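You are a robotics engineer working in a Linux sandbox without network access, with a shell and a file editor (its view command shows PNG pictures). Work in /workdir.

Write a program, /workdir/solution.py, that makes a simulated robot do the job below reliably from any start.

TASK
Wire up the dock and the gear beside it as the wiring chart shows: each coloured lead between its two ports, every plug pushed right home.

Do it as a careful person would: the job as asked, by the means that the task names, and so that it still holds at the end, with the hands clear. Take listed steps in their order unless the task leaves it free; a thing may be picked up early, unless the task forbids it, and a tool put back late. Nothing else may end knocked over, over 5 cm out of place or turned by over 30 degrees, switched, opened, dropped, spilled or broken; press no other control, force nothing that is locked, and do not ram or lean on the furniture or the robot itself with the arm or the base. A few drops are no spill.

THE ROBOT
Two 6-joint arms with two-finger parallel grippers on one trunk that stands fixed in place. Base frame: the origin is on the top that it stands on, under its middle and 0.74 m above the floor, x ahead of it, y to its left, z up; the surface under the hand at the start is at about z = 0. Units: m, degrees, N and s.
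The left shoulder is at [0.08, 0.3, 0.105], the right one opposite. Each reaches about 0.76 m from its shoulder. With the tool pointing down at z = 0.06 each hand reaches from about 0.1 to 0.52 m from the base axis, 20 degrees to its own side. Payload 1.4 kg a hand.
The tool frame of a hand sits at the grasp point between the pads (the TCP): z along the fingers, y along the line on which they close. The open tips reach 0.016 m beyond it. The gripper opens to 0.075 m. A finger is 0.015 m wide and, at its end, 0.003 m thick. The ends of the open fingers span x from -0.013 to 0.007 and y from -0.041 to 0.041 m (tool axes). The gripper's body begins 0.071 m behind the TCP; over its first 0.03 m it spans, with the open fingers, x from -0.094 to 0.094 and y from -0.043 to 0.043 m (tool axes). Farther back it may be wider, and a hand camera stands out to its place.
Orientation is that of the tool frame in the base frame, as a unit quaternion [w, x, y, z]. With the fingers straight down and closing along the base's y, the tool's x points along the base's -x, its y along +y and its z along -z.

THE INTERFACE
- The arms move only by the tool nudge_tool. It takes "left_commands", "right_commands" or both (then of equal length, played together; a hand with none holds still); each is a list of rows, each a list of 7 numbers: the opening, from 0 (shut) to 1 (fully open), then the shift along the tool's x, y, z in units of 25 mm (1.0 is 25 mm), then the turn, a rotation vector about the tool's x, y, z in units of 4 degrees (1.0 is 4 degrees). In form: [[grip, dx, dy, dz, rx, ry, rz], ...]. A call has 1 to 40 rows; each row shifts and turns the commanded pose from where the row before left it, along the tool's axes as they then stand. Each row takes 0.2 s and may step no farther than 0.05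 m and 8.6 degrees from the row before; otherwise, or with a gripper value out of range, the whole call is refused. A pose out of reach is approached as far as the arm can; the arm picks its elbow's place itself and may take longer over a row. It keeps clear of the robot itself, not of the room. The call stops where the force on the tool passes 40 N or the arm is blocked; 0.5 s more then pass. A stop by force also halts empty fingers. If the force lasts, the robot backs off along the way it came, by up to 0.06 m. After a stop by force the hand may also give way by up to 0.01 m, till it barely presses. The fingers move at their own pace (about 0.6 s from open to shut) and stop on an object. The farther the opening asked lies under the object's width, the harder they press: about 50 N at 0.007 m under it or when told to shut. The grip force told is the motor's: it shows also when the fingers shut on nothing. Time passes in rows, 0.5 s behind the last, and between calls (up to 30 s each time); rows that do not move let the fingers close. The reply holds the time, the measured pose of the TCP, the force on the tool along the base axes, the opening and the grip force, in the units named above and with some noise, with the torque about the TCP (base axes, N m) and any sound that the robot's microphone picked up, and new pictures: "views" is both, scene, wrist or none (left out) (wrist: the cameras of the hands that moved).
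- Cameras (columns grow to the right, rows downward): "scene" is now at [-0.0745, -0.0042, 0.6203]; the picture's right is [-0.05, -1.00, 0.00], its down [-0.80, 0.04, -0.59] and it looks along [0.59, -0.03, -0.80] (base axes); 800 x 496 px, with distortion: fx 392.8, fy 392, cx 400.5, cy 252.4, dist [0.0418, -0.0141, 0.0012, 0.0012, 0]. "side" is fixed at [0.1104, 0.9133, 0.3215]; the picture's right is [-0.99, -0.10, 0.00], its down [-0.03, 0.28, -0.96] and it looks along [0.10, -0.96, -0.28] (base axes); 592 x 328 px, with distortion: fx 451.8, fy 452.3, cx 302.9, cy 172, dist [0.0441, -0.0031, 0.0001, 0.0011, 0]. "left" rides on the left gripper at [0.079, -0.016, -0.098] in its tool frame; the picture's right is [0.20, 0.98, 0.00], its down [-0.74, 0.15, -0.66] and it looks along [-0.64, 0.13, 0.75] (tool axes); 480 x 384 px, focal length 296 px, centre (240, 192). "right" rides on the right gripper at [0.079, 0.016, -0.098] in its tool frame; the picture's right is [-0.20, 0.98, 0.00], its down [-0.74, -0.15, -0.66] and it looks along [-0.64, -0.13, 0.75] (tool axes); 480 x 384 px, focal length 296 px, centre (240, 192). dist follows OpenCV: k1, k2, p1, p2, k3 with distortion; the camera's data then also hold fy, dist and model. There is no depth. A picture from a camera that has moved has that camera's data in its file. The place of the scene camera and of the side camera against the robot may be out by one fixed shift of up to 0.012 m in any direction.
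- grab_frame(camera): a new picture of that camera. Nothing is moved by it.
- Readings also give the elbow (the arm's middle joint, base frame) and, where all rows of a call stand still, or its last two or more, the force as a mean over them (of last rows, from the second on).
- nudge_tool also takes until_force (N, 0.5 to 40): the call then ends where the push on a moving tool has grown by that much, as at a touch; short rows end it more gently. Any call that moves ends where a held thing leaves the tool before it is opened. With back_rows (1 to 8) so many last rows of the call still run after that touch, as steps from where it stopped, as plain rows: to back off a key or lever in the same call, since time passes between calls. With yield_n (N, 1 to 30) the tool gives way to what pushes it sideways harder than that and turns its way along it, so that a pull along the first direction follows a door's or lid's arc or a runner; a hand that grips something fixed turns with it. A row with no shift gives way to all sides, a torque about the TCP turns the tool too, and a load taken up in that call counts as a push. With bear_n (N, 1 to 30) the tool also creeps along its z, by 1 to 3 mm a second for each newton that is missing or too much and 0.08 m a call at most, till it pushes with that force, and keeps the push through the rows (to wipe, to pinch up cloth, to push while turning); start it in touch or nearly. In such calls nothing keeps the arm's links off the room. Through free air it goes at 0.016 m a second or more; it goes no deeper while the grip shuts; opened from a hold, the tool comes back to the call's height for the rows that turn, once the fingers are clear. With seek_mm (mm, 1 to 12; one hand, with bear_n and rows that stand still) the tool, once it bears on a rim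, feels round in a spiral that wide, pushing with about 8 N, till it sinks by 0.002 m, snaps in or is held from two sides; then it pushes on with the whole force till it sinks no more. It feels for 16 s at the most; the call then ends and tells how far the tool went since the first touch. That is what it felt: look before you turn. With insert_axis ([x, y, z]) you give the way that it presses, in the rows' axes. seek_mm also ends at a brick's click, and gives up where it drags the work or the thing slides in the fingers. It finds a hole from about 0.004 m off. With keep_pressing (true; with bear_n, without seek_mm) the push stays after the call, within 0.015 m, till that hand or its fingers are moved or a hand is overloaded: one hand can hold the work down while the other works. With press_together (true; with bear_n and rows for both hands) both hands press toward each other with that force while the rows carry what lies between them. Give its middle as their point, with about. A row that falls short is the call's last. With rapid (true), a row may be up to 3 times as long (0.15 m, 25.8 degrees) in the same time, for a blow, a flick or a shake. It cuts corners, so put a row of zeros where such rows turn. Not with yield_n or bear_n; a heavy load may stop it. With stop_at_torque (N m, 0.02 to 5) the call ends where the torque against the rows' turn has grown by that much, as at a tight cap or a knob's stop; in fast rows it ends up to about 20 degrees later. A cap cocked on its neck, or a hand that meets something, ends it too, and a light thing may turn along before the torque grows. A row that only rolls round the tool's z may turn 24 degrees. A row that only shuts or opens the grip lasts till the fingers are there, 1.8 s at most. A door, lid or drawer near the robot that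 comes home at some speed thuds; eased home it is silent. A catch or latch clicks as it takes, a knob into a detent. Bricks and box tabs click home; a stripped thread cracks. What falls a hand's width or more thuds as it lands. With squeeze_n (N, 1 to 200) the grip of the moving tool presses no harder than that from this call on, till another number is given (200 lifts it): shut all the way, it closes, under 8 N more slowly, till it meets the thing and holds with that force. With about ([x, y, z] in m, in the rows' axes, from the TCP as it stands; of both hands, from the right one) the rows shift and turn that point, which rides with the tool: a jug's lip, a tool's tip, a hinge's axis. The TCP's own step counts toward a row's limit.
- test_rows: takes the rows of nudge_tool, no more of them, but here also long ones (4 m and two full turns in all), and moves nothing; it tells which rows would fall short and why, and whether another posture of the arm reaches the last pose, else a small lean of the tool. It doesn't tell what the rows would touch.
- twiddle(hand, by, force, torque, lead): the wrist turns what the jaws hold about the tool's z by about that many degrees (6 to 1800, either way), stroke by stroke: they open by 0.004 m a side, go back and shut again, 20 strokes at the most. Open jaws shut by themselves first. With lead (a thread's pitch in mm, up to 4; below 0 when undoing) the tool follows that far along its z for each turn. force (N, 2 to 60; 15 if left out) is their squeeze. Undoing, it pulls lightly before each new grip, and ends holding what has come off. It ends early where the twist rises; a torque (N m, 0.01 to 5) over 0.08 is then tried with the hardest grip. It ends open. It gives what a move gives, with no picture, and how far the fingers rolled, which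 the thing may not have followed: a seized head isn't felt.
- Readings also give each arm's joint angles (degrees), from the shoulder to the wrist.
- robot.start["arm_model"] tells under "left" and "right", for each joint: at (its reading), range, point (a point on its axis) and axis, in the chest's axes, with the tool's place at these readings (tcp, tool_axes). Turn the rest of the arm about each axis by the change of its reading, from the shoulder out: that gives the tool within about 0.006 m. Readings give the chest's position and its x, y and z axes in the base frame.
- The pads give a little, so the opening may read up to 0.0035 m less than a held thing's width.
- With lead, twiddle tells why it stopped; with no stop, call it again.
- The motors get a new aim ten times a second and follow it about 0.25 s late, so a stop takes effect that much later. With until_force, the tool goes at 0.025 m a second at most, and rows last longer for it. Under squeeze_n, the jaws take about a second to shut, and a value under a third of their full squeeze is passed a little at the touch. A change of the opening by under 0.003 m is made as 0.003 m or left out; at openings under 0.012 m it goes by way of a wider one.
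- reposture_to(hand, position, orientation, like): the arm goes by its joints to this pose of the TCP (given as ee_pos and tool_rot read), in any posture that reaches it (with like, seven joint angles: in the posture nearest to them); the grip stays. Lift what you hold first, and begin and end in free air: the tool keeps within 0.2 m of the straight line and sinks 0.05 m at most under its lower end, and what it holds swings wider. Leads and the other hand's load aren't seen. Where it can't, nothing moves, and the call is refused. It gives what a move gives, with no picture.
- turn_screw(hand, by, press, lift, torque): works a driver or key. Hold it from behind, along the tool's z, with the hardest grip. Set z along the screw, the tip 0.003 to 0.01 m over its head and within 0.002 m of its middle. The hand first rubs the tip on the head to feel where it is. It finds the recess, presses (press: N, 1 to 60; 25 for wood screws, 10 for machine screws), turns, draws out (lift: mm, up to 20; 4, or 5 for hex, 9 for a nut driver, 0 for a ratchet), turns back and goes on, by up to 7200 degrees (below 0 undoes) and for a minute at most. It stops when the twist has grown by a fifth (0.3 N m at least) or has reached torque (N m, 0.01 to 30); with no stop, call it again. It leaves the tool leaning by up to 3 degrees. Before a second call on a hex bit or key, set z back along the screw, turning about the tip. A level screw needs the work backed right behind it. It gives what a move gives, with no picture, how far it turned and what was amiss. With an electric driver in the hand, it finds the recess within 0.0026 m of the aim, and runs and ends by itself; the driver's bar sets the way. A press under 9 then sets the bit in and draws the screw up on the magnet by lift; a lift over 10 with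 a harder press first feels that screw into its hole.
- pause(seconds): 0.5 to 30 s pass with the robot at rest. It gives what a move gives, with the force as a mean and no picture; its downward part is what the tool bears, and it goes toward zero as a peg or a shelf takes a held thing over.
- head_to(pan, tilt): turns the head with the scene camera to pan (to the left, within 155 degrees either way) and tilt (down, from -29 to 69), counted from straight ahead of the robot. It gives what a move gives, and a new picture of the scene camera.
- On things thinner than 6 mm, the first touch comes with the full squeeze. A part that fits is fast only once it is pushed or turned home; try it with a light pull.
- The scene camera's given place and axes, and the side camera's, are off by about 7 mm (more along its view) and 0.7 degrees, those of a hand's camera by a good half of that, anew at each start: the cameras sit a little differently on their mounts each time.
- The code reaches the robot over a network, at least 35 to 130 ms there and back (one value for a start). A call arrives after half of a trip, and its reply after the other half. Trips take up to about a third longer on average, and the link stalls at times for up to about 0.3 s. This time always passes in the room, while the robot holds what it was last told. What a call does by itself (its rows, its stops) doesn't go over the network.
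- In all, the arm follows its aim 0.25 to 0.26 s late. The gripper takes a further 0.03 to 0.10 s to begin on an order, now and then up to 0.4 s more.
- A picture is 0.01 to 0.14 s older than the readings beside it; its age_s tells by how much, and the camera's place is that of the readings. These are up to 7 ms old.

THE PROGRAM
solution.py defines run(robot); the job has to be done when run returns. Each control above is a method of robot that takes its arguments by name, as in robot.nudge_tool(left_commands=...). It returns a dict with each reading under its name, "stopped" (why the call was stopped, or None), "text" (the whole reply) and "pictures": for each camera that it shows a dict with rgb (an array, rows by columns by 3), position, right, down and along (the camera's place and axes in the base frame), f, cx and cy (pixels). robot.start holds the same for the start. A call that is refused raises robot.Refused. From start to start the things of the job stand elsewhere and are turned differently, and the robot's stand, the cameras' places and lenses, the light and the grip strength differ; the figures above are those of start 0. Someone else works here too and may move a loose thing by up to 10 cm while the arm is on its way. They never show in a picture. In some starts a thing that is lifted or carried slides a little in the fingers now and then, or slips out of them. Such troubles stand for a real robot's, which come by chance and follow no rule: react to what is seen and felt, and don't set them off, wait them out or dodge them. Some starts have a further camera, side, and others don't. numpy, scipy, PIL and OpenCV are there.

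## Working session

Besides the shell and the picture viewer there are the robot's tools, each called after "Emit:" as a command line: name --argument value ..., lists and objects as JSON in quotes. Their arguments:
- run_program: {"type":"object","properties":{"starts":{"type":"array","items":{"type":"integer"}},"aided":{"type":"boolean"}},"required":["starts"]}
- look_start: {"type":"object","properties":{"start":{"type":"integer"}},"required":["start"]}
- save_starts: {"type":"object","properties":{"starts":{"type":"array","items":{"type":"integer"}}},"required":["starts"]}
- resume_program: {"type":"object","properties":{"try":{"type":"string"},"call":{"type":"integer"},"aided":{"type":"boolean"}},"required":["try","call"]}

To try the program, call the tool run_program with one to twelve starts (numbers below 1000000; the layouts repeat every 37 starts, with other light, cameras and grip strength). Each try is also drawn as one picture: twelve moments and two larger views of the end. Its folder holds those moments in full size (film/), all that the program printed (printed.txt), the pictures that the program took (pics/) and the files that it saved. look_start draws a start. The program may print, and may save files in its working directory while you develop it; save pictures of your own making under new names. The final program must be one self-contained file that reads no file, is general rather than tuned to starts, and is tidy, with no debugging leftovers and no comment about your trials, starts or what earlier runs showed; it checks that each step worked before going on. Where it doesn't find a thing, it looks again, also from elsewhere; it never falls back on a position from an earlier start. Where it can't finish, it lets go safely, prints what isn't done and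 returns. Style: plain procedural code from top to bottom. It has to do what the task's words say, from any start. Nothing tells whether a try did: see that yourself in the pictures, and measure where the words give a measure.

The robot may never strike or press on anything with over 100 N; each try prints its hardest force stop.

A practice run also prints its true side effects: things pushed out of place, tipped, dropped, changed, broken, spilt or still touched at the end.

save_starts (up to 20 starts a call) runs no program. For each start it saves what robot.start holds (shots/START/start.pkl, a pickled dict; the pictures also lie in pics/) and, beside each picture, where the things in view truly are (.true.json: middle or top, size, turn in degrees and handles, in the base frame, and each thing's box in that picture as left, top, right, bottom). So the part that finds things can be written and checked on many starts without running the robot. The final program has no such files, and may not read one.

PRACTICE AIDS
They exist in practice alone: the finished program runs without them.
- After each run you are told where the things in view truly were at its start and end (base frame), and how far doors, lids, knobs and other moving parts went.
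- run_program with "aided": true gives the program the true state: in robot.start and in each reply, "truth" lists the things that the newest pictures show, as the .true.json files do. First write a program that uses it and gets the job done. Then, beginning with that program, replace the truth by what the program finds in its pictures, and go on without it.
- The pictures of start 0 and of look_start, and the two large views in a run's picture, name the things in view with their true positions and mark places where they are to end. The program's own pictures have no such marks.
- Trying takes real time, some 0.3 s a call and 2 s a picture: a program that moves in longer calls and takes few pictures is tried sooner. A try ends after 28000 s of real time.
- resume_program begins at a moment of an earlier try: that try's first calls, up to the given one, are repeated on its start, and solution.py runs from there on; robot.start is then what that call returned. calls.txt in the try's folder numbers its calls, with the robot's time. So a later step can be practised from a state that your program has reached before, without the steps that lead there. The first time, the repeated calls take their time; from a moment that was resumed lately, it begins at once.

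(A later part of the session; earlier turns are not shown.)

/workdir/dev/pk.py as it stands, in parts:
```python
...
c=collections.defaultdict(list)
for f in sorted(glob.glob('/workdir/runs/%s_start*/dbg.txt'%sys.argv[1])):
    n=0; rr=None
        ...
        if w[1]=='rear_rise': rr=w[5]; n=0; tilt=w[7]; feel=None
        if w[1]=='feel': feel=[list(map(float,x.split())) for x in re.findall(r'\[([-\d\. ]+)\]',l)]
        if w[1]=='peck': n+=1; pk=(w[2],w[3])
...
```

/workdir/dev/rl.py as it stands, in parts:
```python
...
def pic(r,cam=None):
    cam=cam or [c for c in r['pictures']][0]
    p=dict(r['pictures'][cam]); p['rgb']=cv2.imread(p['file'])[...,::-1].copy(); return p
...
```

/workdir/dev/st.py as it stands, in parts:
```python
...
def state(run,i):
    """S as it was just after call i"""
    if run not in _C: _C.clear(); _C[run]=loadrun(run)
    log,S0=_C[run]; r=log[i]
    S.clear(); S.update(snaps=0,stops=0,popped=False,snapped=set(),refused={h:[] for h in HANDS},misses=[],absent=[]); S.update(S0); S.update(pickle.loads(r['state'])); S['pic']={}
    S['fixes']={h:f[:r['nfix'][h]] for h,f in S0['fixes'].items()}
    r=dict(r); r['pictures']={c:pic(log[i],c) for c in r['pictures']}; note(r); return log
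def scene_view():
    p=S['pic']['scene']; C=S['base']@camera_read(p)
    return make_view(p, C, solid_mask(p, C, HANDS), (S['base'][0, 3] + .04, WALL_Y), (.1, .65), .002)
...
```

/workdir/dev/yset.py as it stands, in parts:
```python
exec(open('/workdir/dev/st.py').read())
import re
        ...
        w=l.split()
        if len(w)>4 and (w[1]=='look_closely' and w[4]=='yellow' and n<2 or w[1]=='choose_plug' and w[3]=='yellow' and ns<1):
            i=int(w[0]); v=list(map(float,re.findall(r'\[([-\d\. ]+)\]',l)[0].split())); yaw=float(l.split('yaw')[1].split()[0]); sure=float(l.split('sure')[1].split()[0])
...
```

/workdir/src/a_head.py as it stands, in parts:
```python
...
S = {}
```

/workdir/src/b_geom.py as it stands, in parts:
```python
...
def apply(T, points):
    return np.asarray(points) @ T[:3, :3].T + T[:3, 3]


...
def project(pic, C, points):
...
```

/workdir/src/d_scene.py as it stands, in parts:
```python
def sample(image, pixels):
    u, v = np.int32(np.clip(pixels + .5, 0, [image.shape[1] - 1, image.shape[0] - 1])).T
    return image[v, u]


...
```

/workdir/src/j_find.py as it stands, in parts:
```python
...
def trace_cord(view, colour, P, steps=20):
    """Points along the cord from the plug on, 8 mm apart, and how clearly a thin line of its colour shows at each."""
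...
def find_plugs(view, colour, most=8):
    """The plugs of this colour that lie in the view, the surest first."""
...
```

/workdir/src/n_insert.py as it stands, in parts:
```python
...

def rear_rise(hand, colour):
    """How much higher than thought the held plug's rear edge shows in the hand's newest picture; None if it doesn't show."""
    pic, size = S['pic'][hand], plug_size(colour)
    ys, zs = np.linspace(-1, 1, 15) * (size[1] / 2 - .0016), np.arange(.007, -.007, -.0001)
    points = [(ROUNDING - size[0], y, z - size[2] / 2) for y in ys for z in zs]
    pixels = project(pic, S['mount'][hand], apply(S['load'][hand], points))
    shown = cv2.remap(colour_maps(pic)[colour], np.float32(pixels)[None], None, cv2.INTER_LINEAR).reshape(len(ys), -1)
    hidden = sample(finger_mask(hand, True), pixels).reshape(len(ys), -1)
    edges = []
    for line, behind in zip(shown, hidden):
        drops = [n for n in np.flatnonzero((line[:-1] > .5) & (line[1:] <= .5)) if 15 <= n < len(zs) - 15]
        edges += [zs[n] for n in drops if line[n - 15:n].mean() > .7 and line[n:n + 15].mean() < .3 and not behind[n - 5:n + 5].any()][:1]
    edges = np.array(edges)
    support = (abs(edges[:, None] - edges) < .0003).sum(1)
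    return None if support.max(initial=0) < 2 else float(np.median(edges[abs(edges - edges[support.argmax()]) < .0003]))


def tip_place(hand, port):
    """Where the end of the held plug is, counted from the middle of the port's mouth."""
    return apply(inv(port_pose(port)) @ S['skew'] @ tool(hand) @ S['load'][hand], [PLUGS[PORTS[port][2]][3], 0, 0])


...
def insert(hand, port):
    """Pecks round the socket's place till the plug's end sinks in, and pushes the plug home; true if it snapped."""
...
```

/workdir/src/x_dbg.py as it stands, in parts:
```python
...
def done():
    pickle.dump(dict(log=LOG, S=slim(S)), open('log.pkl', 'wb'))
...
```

View /workdir/v/a.png

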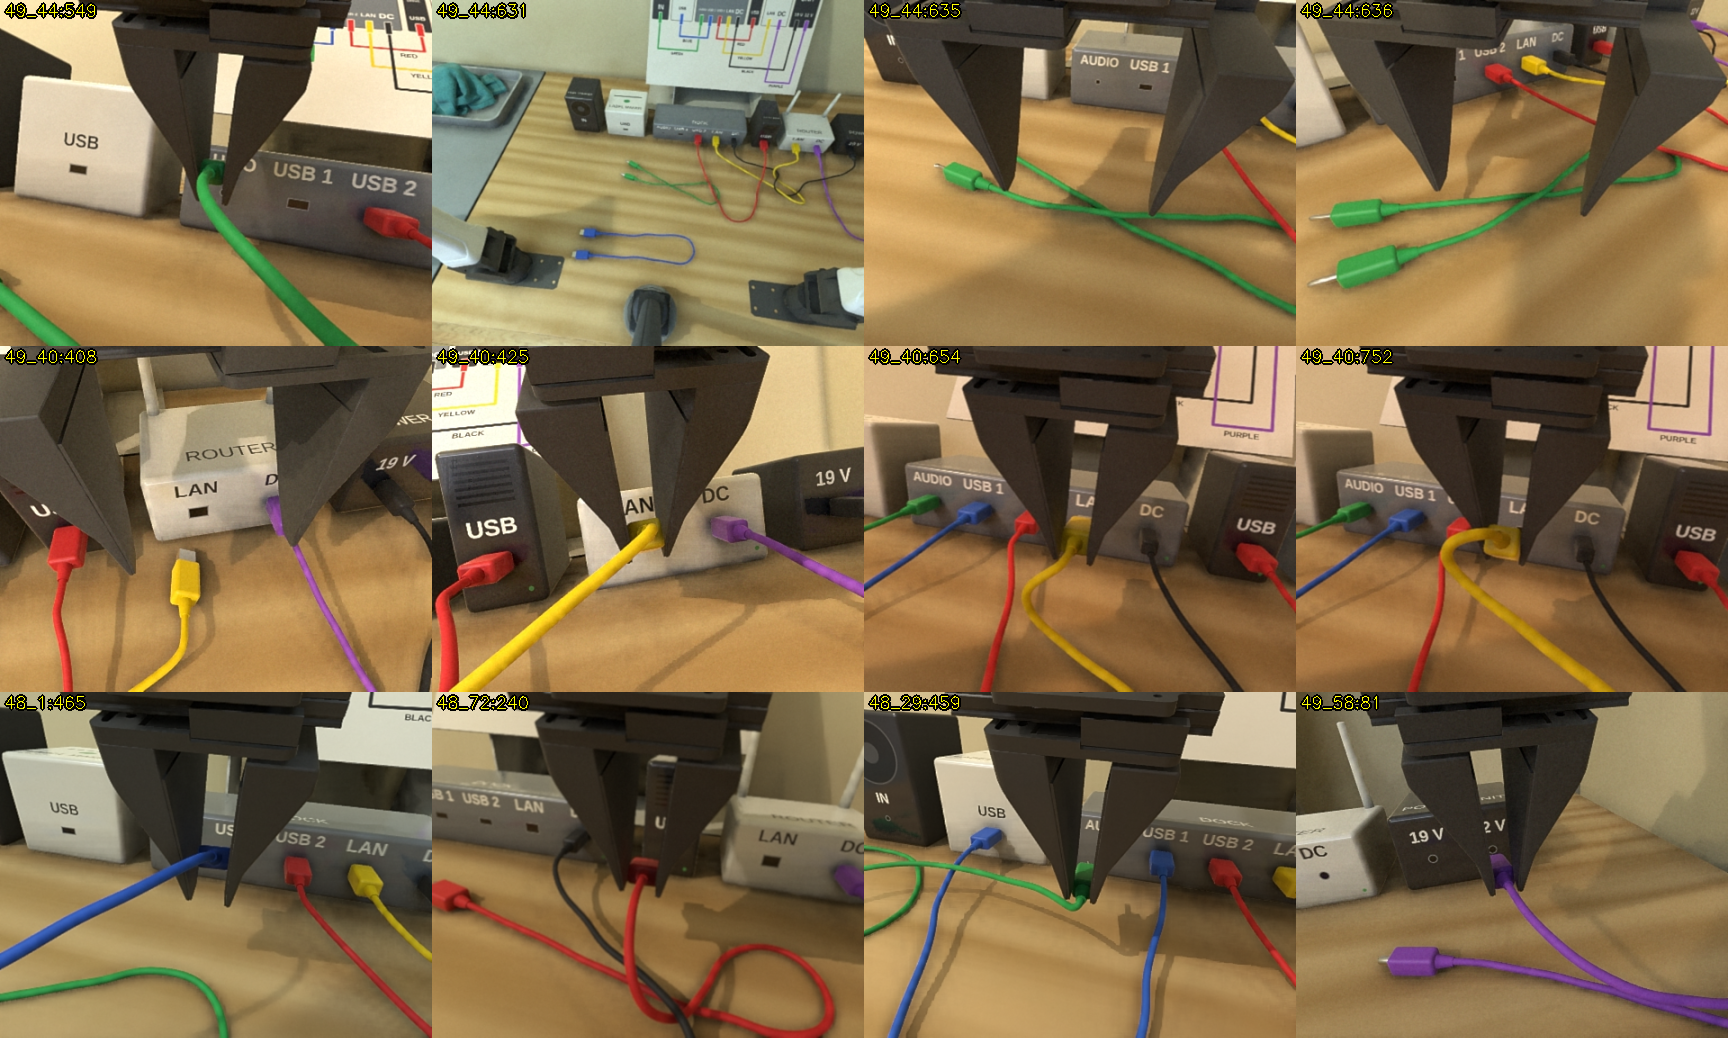

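```bash
cd /workdir && cat > dev/pk2.py <<'E'
exec(open('/workdir/dev/st.py').read())
import re,collections
src=open('/workdir/src/n_insert.py').read(); src=src[src.index('def rear_rise'):src.index('def tip_place')]
exec(src.replace('rear_rise','rise2').replace('np.arange(.007, -.007, -.0001)','np.arange(.018, -.009, -.0001)'))
R=[]
for d in sorted(glob.glob('/workdir/runs/04[689]_start*')):
    run=d.split('/')[-1].replace('_start','_').lstrip('0'); n=0; rr=None
    for l in open(d+'/dbg.txt'):
        w=l.split()
        if w[1]=='rear_rise':
            rr=w[5]; n=0; i=int(w[0]); log=state(run,i); j=i
            while not log[j]['pictures']: j-=1
            S['pic'][w[2]]=pic(log[j],w[2]); r2=rise2(w[2],w[3])
        if w[1]=='peck': n+=1
        if w[1]=='plug_in' and rr:
            R.append((run,i,w[3],None if rr=='None' else float(rr),r2,n,w[6]=='True')); rr=None
pickle.dump(R,open('/workdir/dev/rise.pkl','wb'))
for k in (3,4):
    c=collections.defaultdict(list)
    for r in R: c['None' if r[k] is None else int(np.floor(r[k]*1000))].append(r)
    print([(b,len(v),'ok%d'%sum(r[6] for r in v),'first%d'%sum(r[6] and r[5]==1 for r in v)) for b,v in sorted(c.items(),key=lambda kv:-99 if kv[0]=='None' else kv[0])])
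for r in R:
    if r[3] is None or r[4] is None or abs(r[3]-r[4])>.0005: print(r)
E
python dev/pk2.py
```

```text
[('None', 25, 'ok10', 'first5'), (-6, 1, 'ok0', 'first0'), (-5, 1, 'ok1', 'first0'), (-4, 1, 'ok1', 'first0'), (-3, 5, 'ok4', 'first4'), (-2, 3, 'ok3', 'first3'), (-1, 24, 'ok23', 'first21'), (0, 163, 'ok162', 'first155'), (1, 151, 'ok151', 'first142'), (2, 49, 'ok48', 'first37'), (3, 21, 'ok20', 'first11'), (4, 11, 'ok9', 'first7'), (5, 5, 'ok3', 'first1')]
[('None', 7, 'ok3', 'first2'), (-6, 1, 'ok0', 'first0'), (-5, 2, 'ok2', 'first0'), (-3, 7, 'ok6', 'first6'), (-2, 2, 'ok2', 'first2'), (-1, 24, 'ok23', 'first21'), (0, 164, 'ok163', 'first156'), (1, 147, 'ok147', 'first139'), (2, 50, 'ok49', 'first37'), (3, 22, 'ok21', 'first12'), (4, 9, 'ok8', 'first7'), (5, 8, 'ok5', 'first2'), (6, 6, 'ok2', 'first1'), (7, 5, 'ok1', 'first0'), (8, 3, 'ok2', 'first1'), (9, 1, 'ok1', 'first0'), (11, 2, 'ok0', 'first0')]
('46_13', 306, 'yellow', None, 0.007300000000000063, 8, True)
('46_14', 643, 'yellow', None, None, 13, False)
('46_14', 737, 'yellow', None, None, 1, True)
('46_16', 210, 'green', None, 0.011400000000000039, 13, False)
('46_16', 723, 'blue', None, 0.00780000000000006, 13, False)
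('46_24', 136, 'black', 0.0018, 0.0035000000000000864, 1, True)
('46_24', 174, 'black', None, 0.0069500000000000655, 13, False)
('46_25', 369, 'blue', None, 0.006300000000000069, 13, False)
('46_28', 259, 'blue', 0.0053, 0.0058000000000000725, 0, False)
('46_3', 386, 'yellow', None, 0.006700000000000067, 13, False)
('48_1', 281, 'yellow', None, None, 2, False)
('48_1', 466, 'blue', None, None, 13, False)
('48_28', 298, 'green', 0.001, -0.002399999999999878, 1, True)
('48_29', 460, 'green', None, None, 13, False)
('48_37', 335, 'yellow', None, 0.008250000000000058, 2, True)
('48_42', 296, 'yellow', None, None, 1, True)
('48_42', 415, 'green', -0.0012, -0.0017999999999998816, 1, True)
('48_45', 558, 'black', None, 0.005600000000000074, 1, True)
('48_63', 142, 'black', 0.0042, 0.006000000000000071, 3, True)
('48_63', 669, 'green', -0.0038, -0.0044499999999998655, 2, True)
('48_72', 241, 'red', None, 0.008750000000000055, 13, False)
('49_40', 348, 'yellow', None, 0.006000000000000071, 5, False)
('49_40', 423, 'yellow', None, 0.007000000000000065, 1, False)
('49_40', 655, 'yellow', None, 0.007400000000000063, 13, False)
('49_40', 753, 'yellow', None, 0.007500000000000062, 1, False)
('49_40', 807, 'yellow', None, 0.006800000000000066, 1, True)
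('49_44', 80, 'purple', None, 0.009350000000000051, 2, True)
('49_44', 547, 'green', None, 0.011600000000000037, 13, False)
('49_58', 82, 'purple', None, 0.005700000000000073, 8, True)
('49_64', 409, 'black', None, 0.008900000000000054, 1, True)
('49_71', 516, 'green', None, None, 9, True)
```

```bash
cd /workdir && cat > dev/mate.py <<'E'
exec(open('/workdir/dev/st.py').read())
import re
def turning(view,plug):
    cord,marks=trace_cord(view,plug['colour'],plug['P'],44)
    clear=(marks>.15)&~sample(view['hidden'], project(view['pic'], view['C'], np.insert(cord, 2, .003, axis=1)))
    seen = np.r_[0, np.flatnonzero(clear[1:] & clear[:-1]) + 1]; end = seen[np.r_[np.diff(seen) > 7, True].argmax()] + 1
    d=np.diff(cord[:end],axis=0); a=np.degrees(np.unwrap(np.arctan2(d[:,1],d[:,0])))
    return end, round(a[-3:].mean()-a[:3].mean()) if len(a)>3 else None
agree=dis=unk=0
for d in sorted(glob.glob('/workdir/runs/04[689]_start*')):
    run=d.split('/')[-1].replace('_start','_').lstrip('0'); done=set()
    for l in open(d+'/dbg.txt'):
        w=l.split()
        if w[1]=='choose_plug' and w[3]!='None' and w[3] not in done:
            done.add(w[3]); i=int(w[0]); state(run,i)
            if 'scene' not in S['pic']: continue
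            view=scene_view(); v=np.array(list(map(float,re.findall(r'\[([-\d\. ]+)\]',l)[0].split())))/1000
            F=find_plugs(view,w[3])
            if not F: continue
            p=min(F,key=lambda p:np.linalg.norm(p['P'][:3,3]-v)); ports=eval(re.findall(r'\[[\d, ]+\]',l)[-1])
            e,t=turning(view,p); hid=sample(view['hidden'],project(view['pic'],view['C'],apply(p['P'],[[-.014,.053,0],[-.014,-.053,0]])))
            by=None if t is None or abs(t)<90 else S['wiring'][w[3]][int(t<0)]
            if len(ports)==2: print(run,i,w[3],v[:2],'turn',e,t,'->',by,'hidden L,R',hid)
            elif by is None: unk+=1
            elif by==ports[0]: agree+=1
            else: dis+=1; print('   differs',run,i,w[3],e,t,ports)
print(agree,dis,unk)
E
time python dev/mate.py
```

```text
46_1 126 black [-0.1173 -0.3403] turn 44 -177 -> 10 hidden L,R [False False]
46_10 353 blue [-0.2755  0.3201] turn 3 None -> None hidden L,R [ True False]
46_14 410 black [-0.2707 -0.1867] turn 30 -80 -> None hidden L,R [ True False]
46_16 134 black [-0.1598 -0.3336] turn 41 -263 -> 10 hidden L,R [False False]
46_16 665 blue [-0.2895  0.2661] turn 1 None -> None hidden L,R [ True False]
46_22 144 black [-0.269  -0.2395] turn 1 None -> None hidden L,R [ True False]
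   differs 46_28 582 yellow 44 193 [8]
48_1 126 black [-0.1172 -0.3411] turn 44 -175 -> 10 hidden L,R [False False]
48_1 622 green [-0.2243  0.2802] turn 44 202 -> 0 hidden L,R [False False]
48_32 386 green [-0.0928  0.3656] turn 2 None -> None hidden L,R [False False]
48_32 472 red [-0.0436  0.0344] turn 7 -25 -> None hidden L,R [False  True]
48_37 583 black [-0.2411 -0.3182] turn 13 -5 -> None hidden L,R [False False]
48_45 541 black [-0.297  -0.1594] turn 6 0 -> None hidden L,R [ True False]
48_63 127 black [-0.2678 -0.148 ] turn 25 -28 -> None hidden L,R [ True False]
48_63 450 green [-0.1667  0.142 ] turn 10 2 -> None hidden L,R [False False]
48_72 557 green [-0.0986  0.3841] turn 44 -167 -> 2 hidden L,R [ True False]
49_49 128 black [-0.275  -0.1977] turn 1 None -> None hidden L,R [ True False]
49_55 826 green [-0.0711  0.4309] turn 44 135 -> 0 hidden L,R [False False]
49_58 259 black [-0.258  -0.2164] turn 26 -28 -> None hidden L,R [ True False]
49_64 596 yellow [-0.2538  0.0425] turn 44 -188 -> 8 hidden L,R [False False]
   differs 49_71 466 green 44 -263 [0]
126 2 69
real	1m5.040s
user	1m26.791s
sys	0m0.359s
```

```bash
cd /workdir && wc -l src/*.py && cat src/o_run.py src/p_main.py
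```

```text
     9 src/a_head.py
    82 src/b_geom.py
    62 src/c_arm.py
   129 src/d_row.py
    31 src/d_scene.py
    67 src/e_cal.py
    91 src/f_room.py
    43 src/g_finger.py
   108 src/h_plug.py
   138 src/i_move.py
   185 src/j_find.py
   124 src/k_ready.py
    97 src/l_plan.py
   204 src/m_take.py
   310 src/n_insert.py
   192 src/o_run.py
    14 src/p_main.py
    10 src/t1.py
     5 src/t2.py
    12 src/t3.py
    14 src/t4.py
    17 src/t5.py
    18 src/t6.py
    36 src/x_dbg.py
    41 src/y_trace.py
  2039 total


# ---------------------------------------------------------------- the job
# S['misses'] lists the tries that failed, each by the lead's colour, the place and the hand.
# S['absent'] lists the colours and places where a close look showed no plug.
# S['laid'] is the plug that had to be laid down last.

def best_hand(plug):
    """The hand that can plug it in directly, or else after a change of grip, or else one that can at least move it."""
    colour, P = plug['colour'], plug['P']

    def effort(hand):
        steps = (0, .15, .4, .8)[steps_needed(hand, plug, P)]
        reach = np.linalg.norm((P[:3, 3] - S['arm'][hand]['points'][0])[:2])
        across = min(abs(PORTS[port][3] - S['arm'][hand]['points'][0, 1]) for port in plug['ports'])
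        failed = sum(miss[0] == colour and miss[2] == hand for miss in S['misses'])
        return steps + .3 * abs(reach - .27) + 3 * max(0, reach - .48) + .4 * across + .1 * failed ** 2
    return min(HANDS, key=effort)


def pick_up(plug, view):
    """Gets the plug into a hand, ready for its port, after moving it to a handier place if need be; gives that plan, or None."""
    size, drags, fumble = plug_size(plug['colour']), 0, None
    passes = sum(miss[0] == plug['colour'] for miss in S['misses'])
    for _ in range(7):
        hand = S['last hand'] = best_hand(plug)
        park(HANDS[hand == 'left'])
        plug = look_closely(hand, plug)
        if plug is None:
            return None
        crossed_at, crowd = max([back for back in crossings(plug) if back < .07], default=None), crowding(plug)
        plug['P'] = rolled_pose(plug, fumble) if fumble else plug['P']
        crossed, crowded, rolled = crossed_at is not None, crowd > 25, abs(roll_of(plug['P'])) > 1
        stuck, fumble = crossed or crowd > 130 or fumble is not None and not rolled, None
        P = drag_cord(hand, plug, view, max(crossed_at or 0, 0)) if stuck and drags < 2 else None
        if P is not None:
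            plug, drags = dict(plug, P=P), drags + 1
            continue
        P, plan = plug['P'], next(direct_plans(plug, plug['P'], [hand]), None)
        steps = regrip_plan(hand, plug, view, crossed, crowded) if (crossed or crowded or not plan) and not rolled else None
        if steps:
            held, (P, plan) = take_in_two_grips(hand, plug, *steps), steps[2:]
        elif plan:
            held = take(hand, plan['T'], plan['width'])
        else:
            P, passes = pass_on(hand, plug, view, passes), passes + 1
            P = drag_cord(hand, plug, view, 0) if P is None else P
            if P is None:
                return None
            plug = dict(plug, P=P)
            continue
        if fits(held, size[1]):
            S['load'][hand] = gripped(tool(hand), P)
            slide(hand, over(plan['T'], .04))
            return plan
        let_go(hand, plan['width'])
        plug = dict(plug, P=lying(middle(P if held else plug['P']), heading((P if held else plug['P'])[:, 0]), size))
        fumble = 0 if held is None else held if held > .008 else None
    return None


def wire(plug, view):
    """Gets one plug into a free port of its lead; true if it went in."""
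    plan = pick_up(plug, view)
    if plan is None:
        return False
    hand, port = plan['hand'], plan['port']
    if plug_in(hand, plug['colour'], port):
        leave_plug(hand, port)
    else:
        lost = opening(hand) < .008
        put_away(hand, plug['colour'], view)
        if not lost:
            return False
    check_port(port, view)
    return port in S['home']


def ports_for(plug, plugs):
    """The ports that this plug may go to: of two plugs side by side the left one takes the left port, or the cord would loop."""
    ports, P = free_ports(plug['colour']), plug['P']
    mates = [inv(P) @ other['P'] for other in plugs if other['colour'] == plug['colour'] and other is not plug and other['sure'] > .5]
    mates = [M for M in mates if M[0, 0] > .3 and np.linalg.norm(M[:2, 3]) < .16]
    return [ports[int(mates[0][1, 3] > 0)]] if mates and len(ports) == 2 else ports


def noted(notes, plug):
    return sum(note[0] == plug['colour'] and np.linalg.norm(note[1] - middle(plug['P'])) < .025 for note in notes)


def choose_plug(view):
    """The plug to do next: of a lead that is begun, or else of one that will not come to lie on other plugs, from the right."""
    plugs = [plug for colour in COLOURS if free_ports(colour) for plug in find_plugs(view, colour)[:len(free_ports(colour)) + 1]]
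    plugs = [plug for plug in plugs if plug['sure'] > .45]
    for plug in plugs:
        plug['ports'] = ports_for(plug, plugs)

    def rank(plug):
        colour = plug['colour']
        left, right = (PORTS[port][3] for port in S['wiring'][colour])
        x, y = np.reshape([middle(other['P'])[:2] for other in plugs if other['colour'] != colour and other['sure'] > .5], (-1, 2)).T
        buried = .1 * (right - .02 < y) * (y < left + .02) * (x > -.25) + .25 * (np.minimum(abs(y - left), abs(y - right)) < .06) * (x > -.11)
        failed = .06 * sum(miss[0] == colour for miss in S['misses']) + .3 * noted(S['misses'], plug)
        return (failed + buried.sum() + .25 * (left + right) - .3 * (len(free_ports(colour)) == 1)
                - .1 * middle(plug['P'])[0] + .02 * len(plug['ports']) + max(0, .6 - plug['sure']) * 2)
    return min([plug for plug in plugs if noted(S['absent'], plug) < (4 if plug['sure'] > .7 else 2)], key=rank, default=None)


def hand_near(place):
    hand = min(HANDS, key=lambda hand: abs(np.linalg.norm(place[:2] - S['arm'][hand]['points'][0, :2]) - .28))
    park(HANDS[hand == 'left'])
    return hand


def cord_in_view(view, colour, near, ahead, steps):
    """The cord that runs in this direction from near this point on, as far as it can be seen."""
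    traces = []
    for x, y in product((.038, .023), np.linspace(-.012, .012, 7)):
        cord, marks = trace_cord(view, colour, frame(np.r_[near, 0], about(2, heading(-ahead))) @ frame([x, y, 0]), steps)
        clear = (marks > .15) & ~sample(view['hidden'], project(view['pic'], view['C'], np.insert(cord, 2, .003, axis=1)))
        seen = np.r_[0, np.flatnonzero(clear[1:] & clear[:-1]) + 1]
        end = seen[np.r_[np.diff(seen) > 7, True].argmax()] + 1
        traces.append((cord[:end], marks[:end]))
    return max(traces, key=lambda trace: trace[1].sum())


def follow_lead(colour):
    """Follows the cord from the lead's plug that is in; where it runs out of sight, draws its end out. Gives the plug to go for, or None."""
    for port in S['home'].intersection(S['wiring'][colour]):
        view = desk_view(0)
        eye, rear = view['C'][:3, 3], apply(port_pose(port), [-.038, 0, 0])
        far, _ = cord_in_view(view, colour, (eye + (rear - eye) * eye[2] / (eye[2] - rear[2]))[:2], np.array([-1, 0]), 52)
        for n in range(len(far) - 8, 5, -5):
            hand, ahead = hand_near(far[n]), far[n] - far[n - 2]
            close = look_at(hand, np.r_[far[n], 0], heading(ahead), 0, .02)
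            if close:
                break
        else:
            return None
        for plug in find_plugs(close, colour):
            if plug['sure'] > .5 and not noted(S['absent'], plug):
                return plug
        cord, marks = cord_in_view(close, colour, far[n - 4], far[n - 2] - far[n - 4], 18)
        if len(cord) > 5:
            plug = dict(colour=colour, P=lying(cord[-1] + (cord[-1] - cord[-4]), heading(cord[-1] - cord[-4]), plug_size(colour)), view=close)
            P = drag_cord(hand, dict(plug, cord=cord[::-1], marks=marks[::-1]), view, .04)
            return None if P is None else dict(plug, P=P)
    return None


def search_desk(colour, view):
    """Looks over the desk with the hands' cameras for a plug that the scene camera can't make out, the likeliest places first."""
    shown = desk_map(view, colour) * view['seen']
    chance = cv2.GaussianBlur(shown, (0, 0), .006 / view['cell']) + .12 * (1 - view['seen'])
    places = view['low'] + np.moveaxis(np.indices(chance.shape), 0, 2) * view['cell']
    chance[(places[..., 0] > -.04) | (places[..., 0] < -.38) | (abs(places[..., 1]) > .56)] = -1
    while chance.max() >= 0:
        place = places[np.unravel_index(chance.argmax(), chance.shape)]
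        chance[np.linalg.norm(places - place, axis=2) < .12] = -1
        hand = hand_near(place)
        close = look_at(hand, np.r_[place, 0], 0, len(S['misses']), .04)
        for plug in find_plugs(close, colour) if close else ():
            found = plug['sure'] > .45 and noted(S['absent'], plug) < 2 and look_closely(hand, plug)
            if found:
                return found
    return None


def wire_all(rounds=45):
    S['misses'], S['absent'], S['laid'], variant = [], [], None, 0
    for _ in range(rounds):
        view = desk_view(variant)
        if S['popped'] or len(S['home']) == len(PORTS):
            check_ports(sorted(S['home']), view)
            if len(S['home']) == len(PORTS):
                return
            view = desk_view(variant)
        laid, S['laid'] = S['laid'], None
        plug = dict(laid, ports=free_ports(laid['colour'])) if laid and variant < 3 else choose_plug(view)
        if plug is None and variant:
            colours = [colour for colour in COLOURS if free_ports(colour)]
            colour = colours[variant % len(colours)]
            plug = variant % 3 and follow_lead(colour) or search_desk(colour, view)
            if plug:
                plug['ports'] = free_ports(colour)
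            else:
                check_ports(range(len(PORTS)), view)
        if plug and wire(plug, view):
            variant = 0
        else:
            variant += 1
            S['misses'] += [(plug['colour'], middle(plug['P']), S['last hand'])] if plug else []


def run(robot):
    begin(robot)
    trouble = get_ready()
    if trouble:
        print('Nothing is wired:', trouble)
    else:
        wire_all()
        for port, (device, label, *_) in enumerate(PORTS):
            if port not in S['home']:
                print(f'Not done: the {colour_of(port)} lead is not in the {label} port of the {device}')
    for hand in HANDS:
        park(hand)
```

```bash
cd /workdir && cat src/m_take.py
```

```text
# ---------------------------------------------------------------- taking and moving loose plugs

def hand_view(hand, centre, reach):
    pic, C = S['pic'][hand], camera(hand)
    hidden = finger_mask(hand) | solid_mask(pic, C, [HANDS[hand == 'left']])
    return make_view(pic, C, hidden, centre[:2] - reach, centre[:2] + reach, .001)


def in_sight(eye, place):
    """True if no device stands between the eye and this place."""
    ray = np.linspace(eye, place, 30)[:22, None]
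    return not ((ray > BOXES[:, :3] - .006) & (ray < BOXES[:, 3:] + .006)).all(2).any()


def look_at(hand, place, yaw, variant=0, lift=0.):
    """Takes a picture of this place of the desk from close above, if possible along the heading yaw."""
    bearing = heading(place - S['arm'][hand]['points'][0])
    yaw, lift = bearing + np.clip(wrap(yaw - bearing), -95, 95), max(lift, .016 if S['home'] and place[0] > -.15 else 0)
    turns = np.roll([yaw, (yaw + bearing) / 2, bearing, 0, bearing + 50, bearing - 50], -variant).tolist()
    stances = ((10, .02, .05), (0, .01, .05), (15, .05, .07), (25, .075, .075), (-15, -.01, .065), (40, .11, .085))
    for aside in (0, .04, .08):
        for (tilt, ahead, z), turn in product(stances, turns + [bearing + 90, bearing - 90] * (aside > 0)):
            aim = apply(frame([place[0], place[1], z + lift], about(2, bearing)), [aside, 0, 0])
            T = frame(aim, about(2, turn)) @ frame([-ahead, 0, 0], tool_rot(0, tilt))
            C = T @ S['mount'][hand]
            u, v = project(S['pic'][hand], C, place)[0]
            shown = in_sight(C[:3, 3], place) and (not aside or 50 < u < 430 and 40 < v < 200)
            if shown and travel(hand, reachable(hand, T, OPEN, .008), OPEN, look=True):
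                return hand_view(hand, place, .12 + lift)
    return None


def look_closely(hand, plug):
    """The plug as the hand's camera shows it from close by, or None if it isn't there."""
    least = .4 if plug.get('sure', 0) > .7 else .5
    for variant in (0, 1, 2):
        place = middle(plug['P'])
        view = look_at(hand, place, heading(plug['P'][:, 0]), variant)
        found = find_plugs(view, plug['colour']) if view else []
        if found:
            plug = {**plug, **max(found, key=lambda seen: min(seen['sure'], .7) - 6 * np.linalg.norm(middle(seen['P']) - place))}
            if np.linalg.norm(middle(plug['P']) - place) < .035 and plug['sure'] > least:
                return plug
        elif variant:
            break
    S['absent'].append((plug['colour'], place))
    return None


def let_go(hand, width, rise=.03):
    """Opens the fingers to this width and lifts them off."""
    S['load'].pop(hand, None)
    follow(hand, [], width, hold=3)
    slide(hand, over(tool(hand), rise))


def shut_at(hand, T):
    """Comes the last bit down to T, eases off if the fingertips lean on the desk, and shuts them; gives the width of what they hold."""
    creep(hand, T, hold=1)
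    if force(hand)[2] > 15:
        follow(hand, [(S['aim'][hand] + S['q'][hand]) / 2])
    follow(hand, [], 0, hold=5)
    return opening(hand)


def take(hand, T, width):
    """Comes down to T with the fingers open to this width and shuts them; gives the width of what they hold."""
    if not travel(hand, joints_for(hand, over(T)), width, hold=1):
        return None
    return shut_at(hand, T if slide(hand, over(T, .006), hold=2, step=.012) else tool(hand))


def fits(width, size):
    return width is not None and -.0023 < width - size < .0006


def bare_places(colour, view, near, beside_own=False):
    """Bare spots of the desk within the reach of the lead's cord, from the nearest on."""
    spots = bare_spots(view, .022, colour if beside_own else None)
    spots = spots[(spots[:, 0] < -.08) & (spots[:, 0] > -.33) & (spots[:, 1] < .5)]
    spots = spots[cdist(spots, [S['arm'][hand]['points'][0, :2] for hand in HANDS]).min(1) > .18]
    for port in S['home'].intersection(S['wiring'][colour]):
        spots = spots[np.linalg.norm(spots - [-.04, PORTS[port][3]], axis=1) < .28]
    while len(spots):
        spot = spots[np.argmin(np.linalg.norm(spots - near[:2], axis=1))]
        spots = spots[np.linalg.norm(spots - spot, axis=1) > .03]
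        yield spot


def put_away(hand, colour, view):
    """Lays down whatever the hand still holds, in the open if it can get there, and notes where to look for the plug."""
    ends = np.r_[FINGER[0], apply(S['load'][hand], [[.012, 0, -.003], [0, 0, -.007], [-.028, 0, -.007]])]
    R = tool_rot(heading(tool(hand)[:, 1]) - 90, 38)
    if opening(hand) > .001:
        for spot in islice(bare_places(colour, view, np.array([-.17, tool(hand)[1, 3]])), 30):
            T = frame([*spot, .002 - (ends @ R[2]).min()], R)
            if can_grip(hand, T, .025) and travel(hand, joints_for(hand, over(T))):
                slide(hand, T, step=.02)
                break
        else:
            slide(hand, shifted(tool(hand), dz=.012 - apply(tool(hand), ends)[:, 2].min()), step=.02)
    P = tool(hand) @ S['load'][hand]
    S['laid'] = dict(colour=colour, P=lying(middle(P), heading(P[:, 0]), plug_size(colour)))
    let_go(hand, .028)


def carry(hand, P, T, width, goal):
    """Grips the plug at T and sets it on the desk at goal, still held; true if that worked."""
    held, there = take(hand, T, width), goal @ inv(P) @ T
    if held is not None and held > .008:
        S['load'][hand] = inv(T) @ P
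        if slide(hand, over(T, .025)) and travel(hand, joints_for(hand, over(there, .025))):
            return slide(hand, there, hold=1, step=.02) and opening(hand) > .008
        slide(hand, shifted(tool(hand), dz=T[2, 3] + .002 - tool(hand)[2, 3]))
    return False


def regrip_plan(hand, plug, view, crossed, crowded):
    """A grip from above, a better pose for the plug on the desk, and the direct plan from there; None if there are none."""
    colour, P, size = plug['colour'], plug['P'], plug_size(plug['colour'])
    grips = [(T, width) for T, width in islice(lifting_grips(hand, P, size, .005 if crowded else .0012), 8) if T[:3, 1] @ P[:3, 1] > 0]
    if grips and any(serves(hand, port) for port in plug['ports']):
        spots = list(islice(bare_places(colour, view, apply(P, [.06, 0, 0]) if crossed else middle(P), True), 25))
        for spot in [middle(P)] * int(P[0, 3] < -.06 and not crossed and not crowded) + spots:
            for angle in sorted(range(-90, 91, 18), key=lambda angle: abs(wrap(angle - heading(P[:, 0])))):
                goal = lying(spot, angle, size)
                for plan in direct_plans(plug, goal, [hand]):
                    for T, width in grips:
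                        if can_grip(hand, goal @ inv(P) @ T, width):
                            return T, width, goal, plan
    return None


def take_in_two_grips(hand, plug, T, width, goal, plan):
    """Moves the plug to goal, and changes the grip there with the fingers loosely round it, since its cord would swing it back."""
    if not carry(hand, plug['P'], T, width, goal):
        return None
    follow(hand, [], opening(hand) + .004, hold=2)
    slide(hand, shifted(plan['T'], dz=.002), hold=2)
    return shut_at(hand, plan['T'])


def pass_on(hand, plug, view, tries):
    """Lays the plug nearer to its port, where a hand that serves this port can take it; gives its new pose, or None.
    Every second try turns it the other way round, since a curled cord swings it back. One that stands on edge is tipped over."""
    colour, size, roll = plug['colour'], plug_size(plug['colour']), abs(roll_of(plug['P']))
    P = lying(middle(plug['P']), heading(plug['P'][:, 0]), size)
    tip_over = frame([0, 0, .008], about(0, 45 * (-1) ** tries)) if roll > 50 else np.eye(4)
    grips = list(islice(lifting_grips(hand, P, size), 6))
    front = np.array([-.17, min([PORTS[port][3] for port in plug['ports']], key=lambda y: abs(y - P[1, 3]))])
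    forward_angles, backward_angles = sorted(range(-90, 91, 30), key=abs), -np.sign(P[1, 0]) * np.array([90, 120, 150])
    for angles in ([backward_angles] if tries % 2 else []) + [forward_angles]:
        for spot, angle in product(islice(bare_places(colour, view, front), tries // 2, 80 if grips else 0), angles):
            goal = lying(spot, angle, size)
            for T, width in grips:
                if can_grip(hand, goal @ tip_over @ inv(P) @ T, width):
                    if min(steps_needed(other, plug, goal) for other in HANDS) > (angles is backward_angles):
                        break
                    done = carry(hand, P, T, width, goal @ tip_over)
                    let_go(hand, width)
                    return goal if done else None
    return None


def pinches(hand, plug, behind):
    """Grips on a free stretch of the cord, if possible this far behind the body's front, with their distance from the plug's middle."""
    cord, marks, colour = plug['cord'], plug['marks'], plug['colour']
    zone = np.array([(x, y, 0) for x in np.arange(-.021, -.006, .002) for y in np.arange(-.01, .0101, .002)])
    awkward = 300 * np.maximum(0, cord[:, 0] + .03) - 12 * np.minimum(marks, .5)
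    for n in sorted(range(1, len(cord) - 1), key=lambda n: n + 30 * (.046 + .008 * n < behind) + awkward[n]):
        piece = lying(cord[n], heading(cord[n - 1] - cord[n + 1]), CORD)
        others = covered(plug['view'], apply(piece, zone), [other for other in COLOURS if other != colour])
        alike = covered(plug['view'], apply(piece, zone), [colour]) * (abs(zone[:, 1]) > .005)
        if marks[n - 1:n + 1].min() > .2 and np.maximum(others, alike).mean() < .08:
            for T, width in islice(lifting_grips(hand, piece, CORD, -.001), 3):
                yield T, width, cord[n], .032 + .008 * n


def pinch_cord(hand, T, width):
    """Shuts the fingertips on the cord at T, pressed to the desk the more the hand leans; true if they hold it."""
    for deeper in .005 * abs(T[2, 1]) + np.array([0, .003]):
        held = take(hand, shifted(T, dz=-deeper), width)
        if held is None or held > .0012:
            return held is not None
        let_go(hand, width)
    return False


def drag_cord(hand, plug, view, crossed_at):
    """Pinches the cord behind the plug and draws the plug out into the open; gives where the plug should then lie, or None."""
    colour, P = plug['colour'], plug['P']
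    spots = [spot for spot in islice(bare_places(colour, view, apply(P, [-.08 - crossed_at, 0, 0]), True), 40)
             if np.linalg.norm(spot - middle(P)[:2]) > .045]
    for T, width, pinch, trail in islice(pinches(hand, plug, crossed_at + .014), 9):
        for spot in spots:
            way = (spot - middle(P)[:2]) / np.linalg.norm(spot - middle(P)[:2])
            there = shifted(T, *(spot + way * trail - pinch))
            if can_grip(hand, there, width) and reachable(hand, over(moved(T, gap(T, there) / 2), .01), width, .001) is not None:
                done = pinch_cord(hand, T, width) and slide(hand, over(T, .01)) and slide(hand, over(there, .01), step=.015)
                let_go(hand, .02)
                return lying(spot, heading(-way), plug_size(colour)) if done else P
    return None
```

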